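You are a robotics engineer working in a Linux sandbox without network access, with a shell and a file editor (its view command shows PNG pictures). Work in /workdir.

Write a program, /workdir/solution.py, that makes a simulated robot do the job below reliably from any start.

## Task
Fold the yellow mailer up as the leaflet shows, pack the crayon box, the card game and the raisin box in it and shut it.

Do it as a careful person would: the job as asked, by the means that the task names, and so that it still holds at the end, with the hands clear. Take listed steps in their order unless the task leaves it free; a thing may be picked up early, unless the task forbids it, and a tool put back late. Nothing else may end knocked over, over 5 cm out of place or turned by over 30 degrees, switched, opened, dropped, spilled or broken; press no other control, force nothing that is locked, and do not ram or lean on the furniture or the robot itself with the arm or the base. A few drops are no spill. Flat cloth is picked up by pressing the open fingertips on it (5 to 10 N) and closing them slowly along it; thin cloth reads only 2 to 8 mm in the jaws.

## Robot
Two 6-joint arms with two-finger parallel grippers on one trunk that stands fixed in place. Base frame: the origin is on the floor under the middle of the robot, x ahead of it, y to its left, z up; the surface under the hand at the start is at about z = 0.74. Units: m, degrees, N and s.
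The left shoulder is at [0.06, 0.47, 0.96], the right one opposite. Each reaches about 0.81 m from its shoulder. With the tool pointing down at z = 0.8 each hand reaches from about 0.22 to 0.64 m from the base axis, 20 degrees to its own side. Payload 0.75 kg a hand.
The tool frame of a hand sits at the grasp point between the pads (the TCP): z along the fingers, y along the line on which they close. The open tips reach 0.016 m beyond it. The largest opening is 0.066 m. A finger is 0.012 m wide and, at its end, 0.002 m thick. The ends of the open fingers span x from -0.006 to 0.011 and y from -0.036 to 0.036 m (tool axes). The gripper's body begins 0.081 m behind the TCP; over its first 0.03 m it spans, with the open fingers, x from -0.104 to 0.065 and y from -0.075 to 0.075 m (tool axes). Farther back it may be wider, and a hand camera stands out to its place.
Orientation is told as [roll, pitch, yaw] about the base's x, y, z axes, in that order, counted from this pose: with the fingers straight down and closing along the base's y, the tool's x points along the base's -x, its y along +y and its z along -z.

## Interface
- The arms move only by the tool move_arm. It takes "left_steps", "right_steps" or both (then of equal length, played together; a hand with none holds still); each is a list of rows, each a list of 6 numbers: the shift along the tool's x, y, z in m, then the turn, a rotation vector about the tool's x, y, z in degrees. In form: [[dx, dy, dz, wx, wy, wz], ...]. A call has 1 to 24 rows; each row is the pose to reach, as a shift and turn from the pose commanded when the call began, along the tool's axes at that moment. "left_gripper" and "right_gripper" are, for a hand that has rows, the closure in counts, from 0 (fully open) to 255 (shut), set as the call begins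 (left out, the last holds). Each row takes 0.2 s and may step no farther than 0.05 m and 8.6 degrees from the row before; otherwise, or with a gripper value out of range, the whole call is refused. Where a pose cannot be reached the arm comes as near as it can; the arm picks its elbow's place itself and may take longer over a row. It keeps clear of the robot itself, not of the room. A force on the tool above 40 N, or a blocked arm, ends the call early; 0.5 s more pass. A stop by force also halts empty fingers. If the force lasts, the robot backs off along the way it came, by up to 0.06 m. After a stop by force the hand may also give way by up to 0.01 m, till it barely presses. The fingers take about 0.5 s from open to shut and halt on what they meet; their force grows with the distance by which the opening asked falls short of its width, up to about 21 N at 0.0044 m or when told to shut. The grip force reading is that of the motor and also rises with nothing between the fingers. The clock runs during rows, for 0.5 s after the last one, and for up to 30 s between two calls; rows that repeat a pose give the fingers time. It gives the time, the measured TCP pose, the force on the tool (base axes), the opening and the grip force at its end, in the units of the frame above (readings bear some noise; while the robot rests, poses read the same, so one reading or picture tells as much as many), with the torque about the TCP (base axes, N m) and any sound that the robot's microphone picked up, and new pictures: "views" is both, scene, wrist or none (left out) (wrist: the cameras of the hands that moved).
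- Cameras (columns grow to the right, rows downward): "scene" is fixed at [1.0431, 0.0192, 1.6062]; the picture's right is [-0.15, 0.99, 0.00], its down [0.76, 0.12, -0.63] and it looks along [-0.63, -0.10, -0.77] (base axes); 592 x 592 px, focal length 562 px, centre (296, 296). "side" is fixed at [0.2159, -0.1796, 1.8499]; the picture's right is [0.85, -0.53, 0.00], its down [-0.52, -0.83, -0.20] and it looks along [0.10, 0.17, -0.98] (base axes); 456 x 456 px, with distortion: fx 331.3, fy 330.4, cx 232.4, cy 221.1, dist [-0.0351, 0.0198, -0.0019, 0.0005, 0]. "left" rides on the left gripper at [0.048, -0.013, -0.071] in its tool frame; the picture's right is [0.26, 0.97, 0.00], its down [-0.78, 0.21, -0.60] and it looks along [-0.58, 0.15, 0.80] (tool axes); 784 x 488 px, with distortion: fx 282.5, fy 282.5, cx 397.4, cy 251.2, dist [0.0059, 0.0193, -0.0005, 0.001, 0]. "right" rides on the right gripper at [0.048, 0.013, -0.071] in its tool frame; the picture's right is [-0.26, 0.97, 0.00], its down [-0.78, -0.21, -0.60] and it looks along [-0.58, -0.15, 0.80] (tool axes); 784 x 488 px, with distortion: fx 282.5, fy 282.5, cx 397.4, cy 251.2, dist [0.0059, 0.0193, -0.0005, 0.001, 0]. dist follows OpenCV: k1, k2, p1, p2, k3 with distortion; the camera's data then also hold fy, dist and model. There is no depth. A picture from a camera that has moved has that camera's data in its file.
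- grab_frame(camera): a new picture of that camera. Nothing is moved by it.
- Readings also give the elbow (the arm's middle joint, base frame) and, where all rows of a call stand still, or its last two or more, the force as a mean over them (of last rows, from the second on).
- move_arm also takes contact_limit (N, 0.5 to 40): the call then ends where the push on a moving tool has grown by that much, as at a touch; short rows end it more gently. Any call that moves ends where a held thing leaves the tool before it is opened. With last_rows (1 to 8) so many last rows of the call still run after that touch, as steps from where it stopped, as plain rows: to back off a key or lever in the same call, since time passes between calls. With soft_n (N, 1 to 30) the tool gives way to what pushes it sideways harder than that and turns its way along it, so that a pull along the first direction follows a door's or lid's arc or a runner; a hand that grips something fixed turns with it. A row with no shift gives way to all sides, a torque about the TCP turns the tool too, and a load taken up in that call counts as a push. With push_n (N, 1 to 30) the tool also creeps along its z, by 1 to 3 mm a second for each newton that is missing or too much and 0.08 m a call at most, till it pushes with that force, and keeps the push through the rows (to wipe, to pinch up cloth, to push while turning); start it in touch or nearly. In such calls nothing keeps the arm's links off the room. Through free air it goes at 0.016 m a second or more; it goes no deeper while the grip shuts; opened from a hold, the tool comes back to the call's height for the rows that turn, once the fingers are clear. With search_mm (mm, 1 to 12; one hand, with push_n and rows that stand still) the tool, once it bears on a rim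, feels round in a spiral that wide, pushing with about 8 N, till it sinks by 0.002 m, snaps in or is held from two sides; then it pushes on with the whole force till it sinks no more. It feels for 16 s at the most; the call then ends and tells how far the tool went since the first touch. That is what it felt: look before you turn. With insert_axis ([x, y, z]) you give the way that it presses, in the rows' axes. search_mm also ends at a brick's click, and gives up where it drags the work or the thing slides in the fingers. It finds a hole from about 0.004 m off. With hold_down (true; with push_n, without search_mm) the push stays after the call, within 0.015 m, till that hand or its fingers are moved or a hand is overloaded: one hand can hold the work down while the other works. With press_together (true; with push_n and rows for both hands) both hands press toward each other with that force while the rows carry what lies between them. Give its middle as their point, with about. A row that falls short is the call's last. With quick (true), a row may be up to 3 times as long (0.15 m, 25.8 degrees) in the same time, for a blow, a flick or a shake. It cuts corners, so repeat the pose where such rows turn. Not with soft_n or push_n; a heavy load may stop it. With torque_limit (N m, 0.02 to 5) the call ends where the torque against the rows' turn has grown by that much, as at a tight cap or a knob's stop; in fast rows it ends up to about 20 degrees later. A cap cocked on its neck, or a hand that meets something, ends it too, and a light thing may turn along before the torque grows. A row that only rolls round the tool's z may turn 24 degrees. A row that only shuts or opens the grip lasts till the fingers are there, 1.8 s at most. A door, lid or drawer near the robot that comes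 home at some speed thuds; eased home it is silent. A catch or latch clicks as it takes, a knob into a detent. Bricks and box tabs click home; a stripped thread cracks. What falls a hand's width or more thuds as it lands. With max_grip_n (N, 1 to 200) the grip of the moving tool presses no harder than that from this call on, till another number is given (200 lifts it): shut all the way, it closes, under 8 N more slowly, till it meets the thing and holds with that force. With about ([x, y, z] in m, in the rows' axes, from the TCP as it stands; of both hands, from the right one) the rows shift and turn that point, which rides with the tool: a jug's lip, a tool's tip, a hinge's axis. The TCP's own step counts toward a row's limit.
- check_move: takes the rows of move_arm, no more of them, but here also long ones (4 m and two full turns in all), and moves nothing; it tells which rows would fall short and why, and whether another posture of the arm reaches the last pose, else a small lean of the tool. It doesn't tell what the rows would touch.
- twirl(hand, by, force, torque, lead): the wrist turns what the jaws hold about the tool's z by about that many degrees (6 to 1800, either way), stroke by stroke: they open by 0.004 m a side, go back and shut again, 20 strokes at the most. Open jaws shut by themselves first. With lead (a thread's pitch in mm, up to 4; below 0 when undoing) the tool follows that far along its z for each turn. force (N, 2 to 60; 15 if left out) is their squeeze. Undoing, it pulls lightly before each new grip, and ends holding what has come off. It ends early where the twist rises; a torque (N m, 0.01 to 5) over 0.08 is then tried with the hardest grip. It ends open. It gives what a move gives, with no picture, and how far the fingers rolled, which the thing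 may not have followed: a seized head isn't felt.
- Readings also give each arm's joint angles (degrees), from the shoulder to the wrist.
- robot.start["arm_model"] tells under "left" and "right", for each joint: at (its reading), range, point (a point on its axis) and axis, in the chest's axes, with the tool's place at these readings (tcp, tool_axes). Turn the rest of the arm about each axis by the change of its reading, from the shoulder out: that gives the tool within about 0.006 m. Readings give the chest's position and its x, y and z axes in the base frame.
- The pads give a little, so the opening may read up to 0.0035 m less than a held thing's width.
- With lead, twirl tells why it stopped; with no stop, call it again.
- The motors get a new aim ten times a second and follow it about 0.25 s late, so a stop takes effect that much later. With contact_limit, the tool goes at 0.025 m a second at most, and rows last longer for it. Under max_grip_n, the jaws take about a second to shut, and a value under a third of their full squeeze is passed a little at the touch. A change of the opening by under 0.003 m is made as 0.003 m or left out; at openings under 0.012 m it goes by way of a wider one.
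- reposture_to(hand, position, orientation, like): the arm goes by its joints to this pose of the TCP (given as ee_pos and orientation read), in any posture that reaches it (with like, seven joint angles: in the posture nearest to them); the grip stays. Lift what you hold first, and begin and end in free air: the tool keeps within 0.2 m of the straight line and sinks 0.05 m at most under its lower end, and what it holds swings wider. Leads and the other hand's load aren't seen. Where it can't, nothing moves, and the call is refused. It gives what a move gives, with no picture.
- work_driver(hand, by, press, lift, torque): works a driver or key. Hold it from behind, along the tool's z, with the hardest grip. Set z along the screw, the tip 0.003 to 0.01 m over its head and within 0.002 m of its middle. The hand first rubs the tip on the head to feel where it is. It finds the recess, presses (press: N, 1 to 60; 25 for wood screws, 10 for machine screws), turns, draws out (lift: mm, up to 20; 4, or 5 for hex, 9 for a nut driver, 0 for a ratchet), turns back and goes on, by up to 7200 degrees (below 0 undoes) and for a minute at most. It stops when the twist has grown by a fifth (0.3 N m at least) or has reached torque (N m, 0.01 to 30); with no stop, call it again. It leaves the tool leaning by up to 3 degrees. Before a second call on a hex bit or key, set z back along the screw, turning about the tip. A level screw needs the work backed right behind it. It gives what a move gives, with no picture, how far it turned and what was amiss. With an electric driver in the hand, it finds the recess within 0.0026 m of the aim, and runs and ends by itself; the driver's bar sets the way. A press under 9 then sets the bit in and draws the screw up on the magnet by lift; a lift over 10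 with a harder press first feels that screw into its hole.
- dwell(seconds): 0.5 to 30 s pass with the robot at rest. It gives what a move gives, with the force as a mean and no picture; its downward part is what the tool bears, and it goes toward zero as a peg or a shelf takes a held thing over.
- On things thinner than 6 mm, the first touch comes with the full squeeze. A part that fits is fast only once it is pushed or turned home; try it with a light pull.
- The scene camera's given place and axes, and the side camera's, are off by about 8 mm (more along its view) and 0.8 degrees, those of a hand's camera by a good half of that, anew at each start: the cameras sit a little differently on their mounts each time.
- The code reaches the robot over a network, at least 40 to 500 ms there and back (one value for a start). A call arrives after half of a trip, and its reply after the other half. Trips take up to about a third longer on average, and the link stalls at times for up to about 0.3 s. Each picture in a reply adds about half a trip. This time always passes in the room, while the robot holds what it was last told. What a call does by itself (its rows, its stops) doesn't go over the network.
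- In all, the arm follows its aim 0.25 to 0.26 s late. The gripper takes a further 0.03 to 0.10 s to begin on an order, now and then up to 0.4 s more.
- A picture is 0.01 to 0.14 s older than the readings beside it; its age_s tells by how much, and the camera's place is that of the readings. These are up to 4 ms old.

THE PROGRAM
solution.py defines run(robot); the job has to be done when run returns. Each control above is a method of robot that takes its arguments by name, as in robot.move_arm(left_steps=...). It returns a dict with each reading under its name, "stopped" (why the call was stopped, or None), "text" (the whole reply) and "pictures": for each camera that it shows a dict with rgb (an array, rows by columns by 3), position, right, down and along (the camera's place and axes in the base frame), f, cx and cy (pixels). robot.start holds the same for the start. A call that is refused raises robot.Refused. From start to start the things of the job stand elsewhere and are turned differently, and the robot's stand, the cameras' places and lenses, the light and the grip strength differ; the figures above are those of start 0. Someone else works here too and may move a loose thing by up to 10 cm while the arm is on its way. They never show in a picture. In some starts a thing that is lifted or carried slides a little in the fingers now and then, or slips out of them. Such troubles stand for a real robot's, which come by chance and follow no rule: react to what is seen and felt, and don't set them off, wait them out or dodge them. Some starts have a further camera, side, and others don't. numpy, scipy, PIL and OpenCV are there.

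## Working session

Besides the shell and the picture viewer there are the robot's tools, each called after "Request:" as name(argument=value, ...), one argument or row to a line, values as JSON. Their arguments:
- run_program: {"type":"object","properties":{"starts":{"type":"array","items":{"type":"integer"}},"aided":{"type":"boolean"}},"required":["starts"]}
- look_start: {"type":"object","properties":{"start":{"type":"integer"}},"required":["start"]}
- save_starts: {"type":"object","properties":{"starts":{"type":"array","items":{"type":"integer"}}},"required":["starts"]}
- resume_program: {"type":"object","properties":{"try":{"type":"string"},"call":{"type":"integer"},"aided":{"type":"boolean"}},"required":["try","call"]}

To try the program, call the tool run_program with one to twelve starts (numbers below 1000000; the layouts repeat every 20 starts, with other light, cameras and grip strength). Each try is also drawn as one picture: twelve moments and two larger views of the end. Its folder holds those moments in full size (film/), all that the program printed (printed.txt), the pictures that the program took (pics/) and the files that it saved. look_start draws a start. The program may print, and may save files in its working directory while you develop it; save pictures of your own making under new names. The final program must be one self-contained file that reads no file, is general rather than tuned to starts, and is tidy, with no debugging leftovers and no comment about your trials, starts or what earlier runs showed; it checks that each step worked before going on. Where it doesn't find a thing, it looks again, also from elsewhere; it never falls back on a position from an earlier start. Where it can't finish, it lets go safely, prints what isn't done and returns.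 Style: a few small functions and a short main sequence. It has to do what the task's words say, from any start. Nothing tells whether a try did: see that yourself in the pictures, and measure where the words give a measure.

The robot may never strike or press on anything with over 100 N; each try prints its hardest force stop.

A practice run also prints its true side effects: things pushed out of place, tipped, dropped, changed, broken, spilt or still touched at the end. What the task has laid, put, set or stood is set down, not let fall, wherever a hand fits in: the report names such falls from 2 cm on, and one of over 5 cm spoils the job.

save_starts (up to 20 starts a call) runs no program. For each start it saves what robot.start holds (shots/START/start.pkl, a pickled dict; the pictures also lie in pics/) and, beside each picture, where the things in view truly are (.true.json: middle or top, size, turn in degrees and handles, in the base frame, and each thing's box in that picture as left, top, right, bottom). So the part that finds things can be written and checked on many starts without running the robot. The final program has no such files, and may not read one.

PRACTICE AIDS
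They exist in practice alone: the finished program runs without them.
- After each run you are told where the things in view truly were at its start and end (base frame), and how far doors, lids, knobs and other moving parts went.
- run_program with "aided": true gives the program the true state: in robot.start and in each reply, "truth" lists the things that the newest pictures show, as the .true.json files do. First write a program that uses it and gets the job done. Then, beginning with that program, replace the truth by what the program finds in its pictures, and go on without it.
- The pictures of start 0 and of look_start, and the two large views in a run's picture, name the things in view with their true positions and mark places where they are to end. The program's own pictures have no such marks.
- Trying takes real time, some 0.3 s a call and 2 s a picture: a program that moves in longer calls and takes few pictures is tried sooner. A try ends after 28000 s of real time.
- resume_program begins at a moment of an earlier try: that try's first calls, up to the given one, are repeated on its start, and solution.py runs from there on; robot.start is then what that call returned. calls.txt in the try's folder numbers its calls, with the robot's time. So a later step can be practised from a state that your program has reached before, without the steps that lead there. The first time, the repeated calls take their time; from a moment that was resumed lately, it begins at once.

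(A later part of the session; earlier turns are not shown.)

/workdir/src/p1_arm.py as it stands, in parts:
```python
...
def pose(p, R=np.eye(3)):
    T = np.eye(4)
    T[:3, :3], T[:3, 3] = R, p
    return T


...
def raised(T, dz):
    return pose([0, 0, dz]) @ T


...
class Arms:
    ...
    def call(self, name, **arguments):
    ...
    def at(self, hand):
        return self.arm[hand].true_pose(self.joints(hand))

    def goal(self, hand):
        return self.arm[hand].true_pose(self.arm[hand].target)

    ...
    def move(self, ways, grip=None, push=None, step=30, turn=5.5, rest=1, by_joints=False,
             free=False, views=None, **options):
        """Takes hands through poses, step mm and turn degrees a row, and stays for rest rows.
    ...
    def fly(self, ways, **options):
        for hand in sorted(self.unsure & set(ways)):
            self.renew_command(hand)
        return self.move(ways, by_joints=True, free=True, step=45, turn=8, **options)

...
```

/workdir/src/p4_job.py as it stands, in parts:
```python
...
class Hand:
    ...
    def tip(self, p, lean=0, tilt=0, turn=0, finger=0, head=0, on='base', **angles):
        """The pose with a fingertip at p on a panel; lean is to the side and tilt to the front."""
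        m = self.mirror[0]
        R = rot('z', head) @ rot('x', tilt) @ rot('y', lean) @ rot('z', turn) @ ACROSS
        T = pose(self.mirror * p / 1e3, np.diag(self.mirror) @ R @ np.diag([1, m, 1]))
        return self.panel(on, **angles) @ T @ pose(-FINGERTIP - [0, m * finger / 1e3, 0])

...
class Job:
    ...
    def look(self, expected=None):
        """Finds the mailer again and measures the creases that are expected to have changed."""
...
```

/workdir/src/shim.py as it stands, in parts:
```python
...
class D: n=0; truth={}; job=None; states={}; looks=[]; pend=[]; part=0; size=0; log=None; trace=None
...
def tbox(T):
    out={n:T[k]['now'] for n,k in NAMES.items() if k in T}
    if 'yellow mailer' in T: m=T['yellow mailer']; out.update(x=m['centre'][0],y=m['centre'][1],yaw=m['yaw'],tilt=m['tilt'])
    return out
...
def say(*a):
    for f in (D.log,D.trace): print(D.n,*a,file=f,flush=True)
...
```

```bash
cd /workdir/src
cat > e.py <<'E'
RESUME=('071_start0',87)
def trial(job,du,P,step,lean,tilt,grip=0):
    H=job.hands; T={n:h.tip((150,0,3),lean,tilt,180) for n,h in H.items()}; A=job.arms; d=np.array([0,du/1e3,0]); y=tbox(D.truth)['y']
    A.fly({h:raised(T[h],.025) for h in H},grip=dict.fromkeys(H,grip))
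    A.move({h:raised(T[h],-.003) for h in H},step=12); A.move({h:raised(T[h],-.001) for h in H},push={h:(0,0,-P) for h in H})
    A.move({h:pose(d)@raised(T[h],-.001) for h in H},step=step,push={h:(0,.35*P*np.sign(du),-P) for h in H}); lag=[round((A.at(h)-A.goal(h))[1,3]*1e3) for h in H]
    A.move({h:[A.at(h),raised(A.at(h),.03)] for h in H},step=15); A.call('grab_frame',camera='scene')
    say('drag',du,P,step,lean,tilt,grip,'moved %.0f'%((tbox(D.truth)['y']-y)*1e3),lag)
def steps(job):
    for a in ((30,4,20,15,0),(-30,9,20,15,0),(30,4,4,15,0),(-30,4,20,0,0),(30,4,20,0,12),(-30,4,20,0,0,30),(30,2,20,15,0),(-30,4,20,30,0)): trial(job,*a)
    job.look()
E
./mk dbg e.py
```

```text
(no output)
```

Request:
resume_program(
  try="071_start0",
  call=87,
  aided=true,
)

```text
start 0: the program ran to its end; ended at 253 s after 51 calls; force stops 0; side effects: none; picture: runs/072_start0/film.png
truly, at the start (base frame, m): yellow mailer middle [0.373, -0.103, 0.741], turned -65.0 degrees; crayon box middle [0.285, 0.28, 0.748], turned 108.0 degrees; yellow mailer inside top [0.377, -0.101, 0.743], turned -65.0 degrees; card game middle [0.255, -0.371, 0.749], turned 83.0 degrees; raisin box middle [0.454, -0.432, 0.749], turned 100.0 degrees; yellow mailer left outer wall middle [0.318, 0.016, 0.741], turned to -0.0 degrees (shut 90.0, open 0.0); yellow mailer left back ear middle [0.402, 0.043, 0.741], turned to 0.0 degrees (shut 90.0, open 0.0); yellow mailer left wall top middle [0.303, 0.048, 0.741], turned to 0.0 degrees (shut 90.0, open 0.0); yellow mailer left inner wall middle [0.288, 0.08, 0.741], turned to 0.0 degrees (shut 90.0, open 0.0); yellow mailer left front ear middle [0.243, -0.031, 0.741], turned to -0.0 degrees (shut 90.0,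 open 0.0); yellow mailer back wall middle [0.454, -0.065, 0.741], turned to -0.0 degrees (shut 90.0, open 0.0); yellow mailer left lid wing middle [0.486, 0.073, 0.741], turned to 0.0 degrees (shut 90.0, open 0.0); yellow mailer front wall middle [0.293, -0.14, 0.741], turned to 0.0 degrees (shut 90.0, open 0.0); yellow mailer lid middle [0.533, -0.028, 0.741], turned to -0.0 degrees (shut 90.0, open 0.0); yellow mailer right back ear middle [0.504, -0.174, 0.741], turned to 0.0 degrees (shut 90.0, open 0.0); yellow mailer right outer wall middle [0.429, -0.221, 0.741], turned to -0.0 degrees (shut 90.0, open 0.0)
truly, at the end (base frame, m): yellow mailer middle [0.327, -0.009, 0.742], turned -87.0 degrees; crayon box middle [0.293, 0.33, 0.748], turned 90.0 degrees; yellow mailer inside top [0.331, -0.009, 0.743], turned -87.0 degrees; card game middle [0.255, -0.371, 0.749], turned 83.0 degrees; raisin box middle [0.454, -0.432, 0.749], turned 100.0 degrees; yellow mailer right inner wall middle [0.336, -0.211, 0.742], turned to 0.2 degrees (shut 90.0, open 0.0); yellow mailer left inner wall middle [0.319, 0.193, 0.742], turned to 0.1 degrees (shut 90.0, open 0.0); yellow mailer right wall top middle [0.335, -0.176, 0.742], turned to -0.2 degrees (shut 90.0, open 0.0); yellow mailer left wall top middle [0.32, 0.158, 0.742], turned to 0.3 degrees (shut 90.0, open 0.0); yellow mailer right outer wall middle [0.333, -0.14, 0.742], turned to 0.0 degrees (shut 90.0, open 0.0); yellow mailer right front ear middle [0.245, -0.133, 0.742], turned to 0.0 degrees (shut 90.0, open 0.0); yellow mailer left outer wall middle [0.322, 0.122, 0.742], turned to -0.0 degrees (shut 90.0, open 0.0); yellow mailer left front ear middle [0.235, 0.107, 0.742], turned to 0.0 degrees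 (shut 90.0, open 0.0); yellow mailer right back ear middle [0.42, -0.125, 0.742], turned to 0.0 degrees (shut 90.0, open 0.0); yellow mailer left back ear middle [0.41, 0.115, 0.742], turned to 0.1 degrees (shut 90.0, open 0.0); yellow mailer front wall middle [0.239, -0.013, 0.742], turned to 0.0 degrees (shut 90.0, open 0.0)
truly, parts that move: yellow mailer left outer wall turns from 90 (shut) to 0 (open) degrees: -0 at the start, -0 to -0 on the way, -0 at the end; yellow mailer left back ear turns from 90 (shut) to 0 (open) degrees: 0 at the start, 0 to 0.1 on the way, 0.1 at the end; yellow mailer left wall top turns from 90 (shut) to 0 (open) degrees: 0 at the start, -0.1 to 0.4 on the way, 0.3 at the end; yellow mailer left inner wall turns from 90 (shut) to 0 (open) degrees: 0 at the start, 0 to 0.1 on the way, 0.1 at the end; yellow mailer left front ear turns from 90 (shut) to 0 (open) degrees: -0 at the start, -0 to -0 on the way, 0 at the end; yellow mailer back wall turns from 90 (shut) to 0 (open) degrees: -0 at the start, -0 to -0 on the way, 0 at the end; yellow mailer left lid wing turns from 90 (shut) to 0 (open) degrees: 0 at the start, 0 to 0 on the way, 0 at the end; yellow mailer front wall turns from 90 (shut) to 0 (open) degrees: 0 at the start, 0 to 0 on the way, 0 at the end
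```

```bash
cd /workdir/runs; cat 072*/log.txt
```

```text
93 drag 30 4 20 15 0 0 moved 21 [-2, -5]
99 drag -30 9 20 15 0 0 moved -24 [7, -2]
105 drag 30 4 4 15 0 0 moved 27 [2, -1]
111 drag -30 4 20 0 0 0 moved -26 [2, 1]
117 drag 30 4 20 0 12 0 moved 22 [-2, -2]
123 drag -30 4 20 0 0 30 moved -24 [4, 0]
129 drag 30 2 20 15 0 0 moved 22 [-2, -6]
135 drag -30 4 20 30 0 0 moved -25 [2, -1]
138   look  @324,-7,-87.9 (327,-9,-87)
138 end t=252 real=74 cpu=2
```

```bash
cd /workdir; ls; ls src; wc src/*.py
```

```text
dev
pics
runs
shots
solution.py
src
start0
v
clear.py
e.py
lib.py
mk
mock.py
p1_arm.py
p2_model.py
p3_vision.py
p4_job.py
p5_move.py
p6_fold.py
shim.py
t.py
t_items.py
t_mask.py
   32   103  1892 src/clear.py
   11    61   937 src/e.py
   19    80  1347 src/lib.py
   62   274  3629 src/mock.py
  332  1669 13297 src/p1_arm.py
   93   522  4177 src/p2_model.py
  285  1779 14619 src/p3_vision.py
  189   953  8173 src/p4_job.py
  269  1395 11604 src/p5_move.py
  339  1711 13963 src/p6_fold.py
   79   385  5417 src/shim.py
   27   121  2148 src/t.py
   22    97  1669 src/t_items.py
   17    63  1102 src/t_mask.py
 1776  9213 83974 total
```

```bash
cd /workdir/src; cat p1_arm.py p2_model.py
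```

```text
"""Folds the yellow mailer, packs the three cartons in it and shuts it.

Places on the mailer are told in mm in the frame of its base: u to the right, v toward the lid,
z up from the table. Moves are told for the right hand and are mirrored for the left one.
"""
from collections import namedtuple
from contextlib import suppress
from itertools import product

import cv2
import numpy as np
from scipy.ndimage import map_coordinates
from scipy.optimize import least_squares
from scipy.spatial.transform import Rotation

HANDS = ('left', 'right')
SIDE = {'left': 1.0, 'right': -1.0}
OTHER = {'left': 'right', 'right': 'left'}


class Mishap(Exception):
    """A move went wrong; the step can be tried again."""


class Slip(Mishap):
    """What the fingers held has left them."""


class Failure(Exception):
    """The job cannot go on."""


# ---------------------------------------------------------------- geometry

DOWN = np.diag([-1.0, 1.0, -1.0])
ACROSS = np.array([[0, 1, 0], [1, 0, 0], [0, 0, -1.0]])


def unit(angle):
    return np.array([np.cos(np.radians(angle)), np.sin(np.radians(angle))])


def wrap(angle, period=360):
    return (angle + period / 2) % period - period / 2


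def rot(axis, angle):
    c, s = unit(angle)
    return np.array({'x': [[1, 0, 0], [0, c, -s], [0, s, c]],
                     'y': [[c, 0, s], [0, 1, 0], [-s, 0, c]],
                     'z': [[c, -s, 0], [s, c, 0], [0, 0, 1]]}[axis])


def to_rotvec(R):
    return Rotation.from_matrix(R).as_rotvec(degrees=True)


def from_rotvec(w):
    return Rotation.from_rotvec(w, degrees=True).as_matrix()


def pose(p, R=np.eye(3)):
    T = np.eye(4)
    T[:3, :3], T[:3, 3] = R, p
    return T


def inv(T):
    return pose(-T[:3, :3].T @ T[:3, 3], T[:3, :3].T)


def apply(T, points):
    return np.asarray(points, float) @ T[:3, :3].T + T[:3, 3]


def raised(T, dz):
    return pose([0, 0, dz]) @ T


def between(A, B, t):
    D = inv(A) @ B
    return A @ pose(t * D[:3, 3], from_rotvec(t * to_rotvec(D[:3, :3])))


def steps_needed(A, B, step, turn):
    D = inv(A) @ B
    size = max(np.linalg.norm(D[:3, 3]) / step, np.linalg.norm(to_rotvec(D[:3, :3])) / turn)
    return max(1, int(np.ceil(size - 1e-6)))


def aim(heading, lean, roll):
    """A tool leaning so that its tip leads toward heading; at roll 0 its camera is underneath."""
    return rot('z', heading) @ rot('y', -lean) @ DOWN @ rot('z', roll)


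# ---------------------------------------------------------------- the arms

FINGERTIP = np.array([0.004, 0, 0.016])
WRIST_TO_TCP = 0.1997
TOOL = np.array([[0, 0, 1.0], [0, 1, 0], [-1, 0, 0]])
LIMITS = np.array([[-175, -104, 2, -175, -105, -175], [175, 70, 178, 175, 126, 175]])
PLAY = np.array([0.12, 0.83, 0.45, 0.33, 0.28, 0.35])  # degrees lost to friction
SAG = np.array([0, 0.24, -0.22, 1.3, 0.6, 9.0])  # degrees per N m of the arm's weight
STIFFNESS = np.array([50, 265, 227, 10, 37, 10.0])  # N m per radian


def shoulder(hand):
    return np.array([0.06, 0.47 * SIDE[hand], 0.96])


def chain(hand, q):
    """The tool's pose at these joint angles, a point on each joint's axis, and the axes."""
    waist = rot('z', q[0])
    upper = waist @ rot('y', q[1])
    fore = upper @ rot('y', q[2] - 90)
    rolled = fore @ rot('x', q[3])
    bent = rolled @ rot('y', q[4])
    base = shoulder(hand)
    elbow = base + upper @ [0.06, 0, 0.3]
    wrist = elbow + fore @ [0.3, 0, 0]
    tool = pose(wrist + bent[:, 0] * WRIST_TO_TCP, bent @ rot('x', q[5]) @ TOOL)
    axes = [waist[:, 2], waist[:, 1], waist[:, 1], fore[:, 0], rolled[:, 1], bent[:, 0]]
    return tool, np.array([base, base, elbow, wrist, wrist, wrist]), np.array(axes)


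def fk(hand, q):
    return chain(hand, q)[0]


def ik(hand, T, near=None):
    """Joint angles for a tool pose, with the wrist posture nearest to near; None if too far."""
    d = T[:3, 3] - T[:3, 2] * WRIST_TO_TCP - shoulder(hand)
    far, upper, fore = np.linalg.norm(d), np.hypot(0.06, 0.3), 0.3
    if far > upper + fore - 1e-4:
        return None
    lift = np.arccos(d[2] / far) - np.arccos((upper**2 + far**2 - fore**2) / (2 * upper * far))
    bend = np.arccos((far**2 - upper**2 - fore**2) / (2 * upper * fore))
    crook = np.arctan2(0.06, 0.3)
    arm = np.degrees([np.arctan2(d[1], d[0]), lift - crook, bend + crook])
    M = (rot('z', arm[0]) @ rot('y', arm[1] + arm[2] - 90)).T @ T[:3, :3] @ TOOL.T
    wrist = np.degrees([np.arctan2(M[1, 0], -M[2, 0]), np.arccos(np.clip(M[0, 0], -1, 1)),
                        np.arctan2(M[0, 1], M[0, 2])])
    if near is not None:
        changes = [wrap(w - near[3:]) for w in (wrist, wrist * [1, -1, 1] + [180, 0, 180])]
        wrist = near[3:] + min(changes, key=lambda change: np.abs(change).sum())
    return np.r_[arm, wrist]


def within_limits(q, margin):
    return q is not None and np.all((q > LIMITS[0] + margin) & (q < LIMITS[1] - margin))


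def deflection(hand, q, force):
    """How far the joints sag under the arm's weight, and how far they give to push with force."""
    tool, points, axes = chain(hand, q)
    body = points[3] + tool[:3, 2] * 0.08
    weights = [(points[1:3].mean(0), 7.8, 2), (points[2:4].mean(0), 5.9, 4), (body, 8.8, 6),
               (body - tool[:3, 0] * 0.06, 1.5, 6)]

    def torque(at, load):
        return (np.cross(at - points, load) * axes).sum(1)

    sag = SAG * sum(torque(at, [0, 0, -w]) * (np.arange(6) < joints) for at, w, joints in weights)
    return sag, np.degrees(torque(apply(tool, [0, 0, 0.016]), force) / STIFFNESS)


class Arm:
    """What is known of one soft arm: its command, and how its joints miss what they are told."""

    def __init__(self, hand):
        self.hand = hand
        self.command = self.target = None
        self.offset = np.zeros(6)  # true minus read joint angles
        self.bias = np.array([0, -0.75, 1.3, -0.3 * SIDE[hand], -0.1, 0.3 * SIDE[hand]])
        self.direction = np.zeros(6)
        self.push = np.zeros(3)

    def true_pose(self, q):
        return fk(self.hand, q + self.offset)

    def solve(self, T, near=None):
        q = ik(self.hand, T, None if near is None else near + self.offset)
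        if q is None or not within_limits(q - self.offset, 2):
            raise Mishap(f'the {self.hand} hand cannot reach its place')
        return q - self.offset

    def leg(self, q, T, count, by_joints):
        """Joint angles on the way from q to the pose T."""
        parts, start, path = np.arange(1, count + 1) / count, self.true_pose(q), [q]
        if by_joints:
            return list(q + (self.solve(T) - q) * parts[:, None])
        for t in parts:
            path.append(self.solve(between(start, T, t), path[-1]))
        if np.abs(np.diff(path, axis=0)).max() > 60:
            raise Mishap(f'the {self.hand} wrist would flip over')
        return path[1:]

    def commands(self, path, push):
        """The commands that make the arm follow a path and push with this force."""
        direction, out = self.direction, []
        for i, (before, q) in enumerate(zip(path, path[1:])):
            sag, give = deflection(self.hand, q, push if i else (push + self.push) / 2)
            drive = q - before + np.where(np.abs(q - before) < 0.02, give, 0)
            direction = np.clip(direction + drive / 0.08, -1, 1)
            out.append(fk(self.hand, q - self.bias - sag + PLAY * direction + give))
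        self.direction, self.push, self.target = direction, push, path[-1]
        return out


class Arms:
    """Moves both arms to true poses."""

    def __init__(self, robot):
        self.robot, self.reading, self.clicks = robot, dict(robot.start), 0
        self.arm = {hand: Arm(hand) for hand in HANDS}
        self.forget_commands()

    def call(self, name, **arguments):
        try:
            reply = getattr(self.robot, name)(**arguments)
        except self.robot.Refused as refusal:
            self.forget_commands()
            raise Mishap(f'{name} was refused: {refusal}') from refusal
        self.reading.update(reply)
        self.clicks += str(reply.get('heard')).count('click')
        return reply

    def wait(self, seconds):
        if seconds:
            self.call('dwell', seconds=seconds)

    def read_pose(self, hand):
        turn = Rotation.from_euler('xyz', self.reading[f'{hand}_orientation'], degrees=True)
        return pose(self.reading[f'{hand}_ee_pos'], turn.as_matrix() @ DOWN)

    def joints(self, hand):
        s = -SIDE[hand]
        coarse = np.delete(self.reading[f'{hand}_joint angles'], 2) * [s, 1, 1, s, 1, s]
        fine = ik(hand, self.read_pose(hand), coarse)
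        return coarse if fine is None or np.abs(fine - coarse).max() > 1.5 else fine

    def at(self, hand):
        return self.arm[hand].true_pose(self.joints(hand))

    def goal(self, hand):
        return self.arm[hand].true_pose(self.arm[hand].target)

    def opening(self, hand):
        return self.reading[f'{hand}_width'] * 1e3

    def forget_commands(self):
        """After a stop the robot's commands are only about known."""
        self.unsure = set(HANDS)
        for hand, arm in self.arm.items():
            arm.command = arm.commands([self.joints(hand)] * 3, np.zeros(3))[-1]

    def renew_command(self, hand):
        """In free air, gives an arm an absolute command, so that it is known exactly again."""
        T = self.arm[hand].command
        angles = Rotation.from_matrix(T[:3, :3] @ DOWN).as_euler('xyz', degrees=True)
        self.call('reposture_to', hand=hand, position=T[:3, 3].tolist(),
                  orientation=angles.tolist(), like=list(self.reading[f'{hand}_joint angles']))
        self.unsure.discard(hand)

    def plan(self, ways, step, turn, by_joints):
        """Joint paths of equal length through each hand's poses."""
        ways = {hand: way if isinstance(way, list) else [way] for hand, way in ways.items()}
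        paths = {hand: [self.arm[hand].target] for hand in ways}
        for i in range(max(map(len, ways.values()))):
            legs = [(self.arm[hand], paths[hand], way[min(i, len(way) - 1)])
                    for hand, way in ways.items()]
            counts = [steps_needed(arm.true_pose(path[-1]), T, step, turn) for arm, path, T in legs]
            if by_joints:
                counts += [int(np.abs(arm.solve(T) - path[-1]).max() / turn) + 1
                           for arm, path, T in legs]
            for arm, path, T in legs:
                path += arm.leg(path[-1], T, max(counts), by_joints)
        return paths

    def play(self, commands, grip, views, options):
        """Sends commanded poses as rows, in as many calls as that takes."""
        rows = [{hand: self.arm[hand].command for hand in commands}]
        for poses in zip(*commands.values()):
            last, to = rows[-1], dict(zip(commands, poses))
            count = max(steps_needed(last[hand], to[hand], 0.049, 8.5) for hand in to)
            rows += [{hand: between(last[hand], to[hand], (i + 1) / count) for hand in to}
                     for i in range(count)]
        for first in range(1, len(rows), 24):
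            arguments = dict(options)
            for hand in commands:
                shifts = [inv(rows[first - 1][hand]) @ row[hand] for row in rows[first:first + 24]]
                arguments[f'{hand}_steps'] = [np.r_[D[:3, 3], to_rotvec(D[:3, :3])].tolist()
                                              for D in shifts]
                self.arm[hand].command = rows[first + len(shifts) - 1][hand]
                if first == 1 and hand in grip:
                    arguments[f'{hand}_gripper'] = max(0, round(255 * (1 - grip[hand] / 66)))
            if views and first + 24 >= len(rows):
                arguments['views'] = views
            reply = self.call('move_arm', **arguments)
            if reply['stopped'] or 'short' in reply['text']:
                self.forget_commands()
                why = reply['stopped'] or 'a move fell short'
                raise (Slip if 'left the tool' in why else Mishap)(why)
        return reply

    def move(self, ways, grip=None, push=None, step=30, turn=5.5, rest=1, by_joints=False,
             free=False, views=None, **options):
        """Takes hands through poses, step mm and turn degrees a row, and stays for rest rows.

        grip is the opening in mm and push the force on the work. Moves through free air
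        teach the arms' bias.
        """
        paths = self.plan(ways, step / 1e3, turn, by_joints)
        commands = {hand: self.arm[hand].commands(path + path[-1:] * rest,
                                                  np.array((push or {}).get(hand, (0, 0, 0.0))))
                    for hand, path in paths.items()}
        reply = self.play(commands, grip or {}, views, options)
        for hand in paths if free else ():
            arm = self.arm[hand]
            miss = np.clip(self.joints(hand) - arm.target, -1, 1)
            arm.bias = arm.bias + 0.6 * miss * (np.abs(arm.direction) > 0.99)
        return reply

    def fly(self, ways, **options):
        for hand in sorted(self.unsure & set(ways)):
            self.renew_command(hand)
        return self.move(ways, by_joints=True, free=True, step=45, turn=8, **options)

    def jaws(self, hand, opening, rest=2, **options):
        self.play({hand: [self.arm[hand].command] * (1 + rest)}, {hand: opening}, None, options)


# ---------------------------------------------------------------- the mailer's shape

TABLE = 0.74
HALF_CARD = 0.0015
Panel = namedtuple('Panel', 'parent hinge outward outline')


def both_halves(half):
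    return half + [(-u, v) for u, v in half[::-1]]


def blank_panels():
    """The panels of the flat blank; each has the name of the crease that it turns on."""
    panels = {
        'base': Panel(None, (0, 0), (0, 1), both_halves([(98.3, -56.5), (98.3, 56.5)])),
        'front': Panel('base', (0, -56.5), (0, -1), both_halves(
            [(4, -111.5), (9, -115), (11, -121), (94.8, -121), (94.8, -56.5)])),
        'back': Panel('base', (0, 56.5), (0, 1), both_halves([(94.8, 56.5), (94.8, 121.7)])),
        'lid': Panel('back', (0, 121.7), (0, 1), both_halves([(88, 121.7), (88, 231)])),
        'tuck': Panel('lid', (0, 231), (0, 1), both_halves(
            [(82, 231), (82, 266), (80.5, 275), (76, 283.5), (68, 288), (60, 289.4)]))}
    ear = [(94.8, 59), (143, 59), (147, 63), (147, 103), (122, 117.5), (94.8, 119)]
    wing = [(87, 125), (96.5, 126.2), (109.5, 132), (123, 144), (142.5, 170), (142.5, 204.2),
            (87, 224.3)]
    for hand in HANDS:
        s = -SIDE[hand]
        for name, parent, outline in (
                ('front_ear', 'front', [(u, -v) for u, v in ear]),
                ('back_ear', 'back', ear),
                ('wing', 'lid', wing),
                ('outer', 'base', [(98.3, -57.5), (163.4, -57.5), (163.4, 57.5), (98.3, 57.5)]),
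                ('top', f'{hand} outer', [(163.4, -53.5), (170, -53.5), (170, 53.5), (163.4, 53.5)]),
                ('inner', f'{hand} top', [(170, -53.5), (232.8, -50.5), (232.8, 50.5), (170, 53.5)])):
            panels[f'{hand} {name}'] = Panel(parent, (s * outline[0][0], 0), (s, 0),
                                             [(s * u, v) for u, v in outline])
    return panels


PANELS = blank_panels()
CREASES = list(PANELS)[1:]
CORNERS = {name: np.pad(panel.outline, ((0, 0), (0, 1))) / 1e3 for name, panel in PANELS.items()}


def crease_of(hand, name):
    return name if name in PANELS else f'{hand} {name}'


def rides_on(panel, crease):
    return panel is not None and (panel == crease or rides_on(PANELS[panel].parent, crease))


def blank_maps():
    """Points along the outlines (panel, place, outward way), and which panel covers each mm."""
    rows, cover = [], np.full((600, 600), -1, 'i2')
    for i, corners in enumerate(CORNERS.values()):
        outline = np.round(corners[:, :2] * 1e3 + 300).astype('i4')
        cv2.fillPoly(cover, [outline], i)
        up = [0, 0, np.sign(cv2.contourArea(outline, True))]
        for start, side in zip(corners, np.roll(corners, -1, 0) - corners):
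            length = np.linalg.norm(side)
            rows += [np.r_[i, start + side * s / length, np.cross(side, up) / length]
                     for s in np.arange(0.003, length - 0.002, 0.004)]
    rows = np.array(rows)
    return rows[:, 0].astype(int), rows[:, 1:4], rows[:, 4:], cover


EDGE_PANEL, EDGE_POINT, EDGE_OUTWARD, COVER = blank_maps()
CARRIES = {crease: np.array([rides_on(panel, crease) for panel in PANELS]) for crease in CREASES}


def panel_at(points):
    """The number of the panel at these places (m) of the flat blank, or -1."""
    index = np.clip(np.round(points[..., :2] * 1e3 + 300), 0, 599).astype(int)
    return COVER[index[..., 1], index[..., 0]]


def flat_blank(x, y, yaw):
    """A state of the mailer: where its base lies, and the angle of each crease."""
    return dict(dict.fromkeys(CREASES, 0.0), x=x, y=y, z=TABLE + HALF_CARD, yaw=yaw)


def panel_frames(box):
    """The pose of each panel's middle plane, and each crease's axis with a point on it."""
    frames, hinges = {'base': pose([box['x'], box['y'], box['z']], rot('z', box['yaw']))}, {}
    for name in CREASES:
        parent, hinge, outward, _ = PANELS[name]
        axis, point = np.array([outward[1], -outward[0], 0.0]), np.r_[hinge, 0] / 1e3
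        turn = from_rotvec(axis * box[name])
        frames[name] = frames[parent] @ pose(point - turn @ point, turn)
        hinges[name] = frames[parent][:3, :3] @ axis, apply(frames[parent], point)
    return frames, hinges
```

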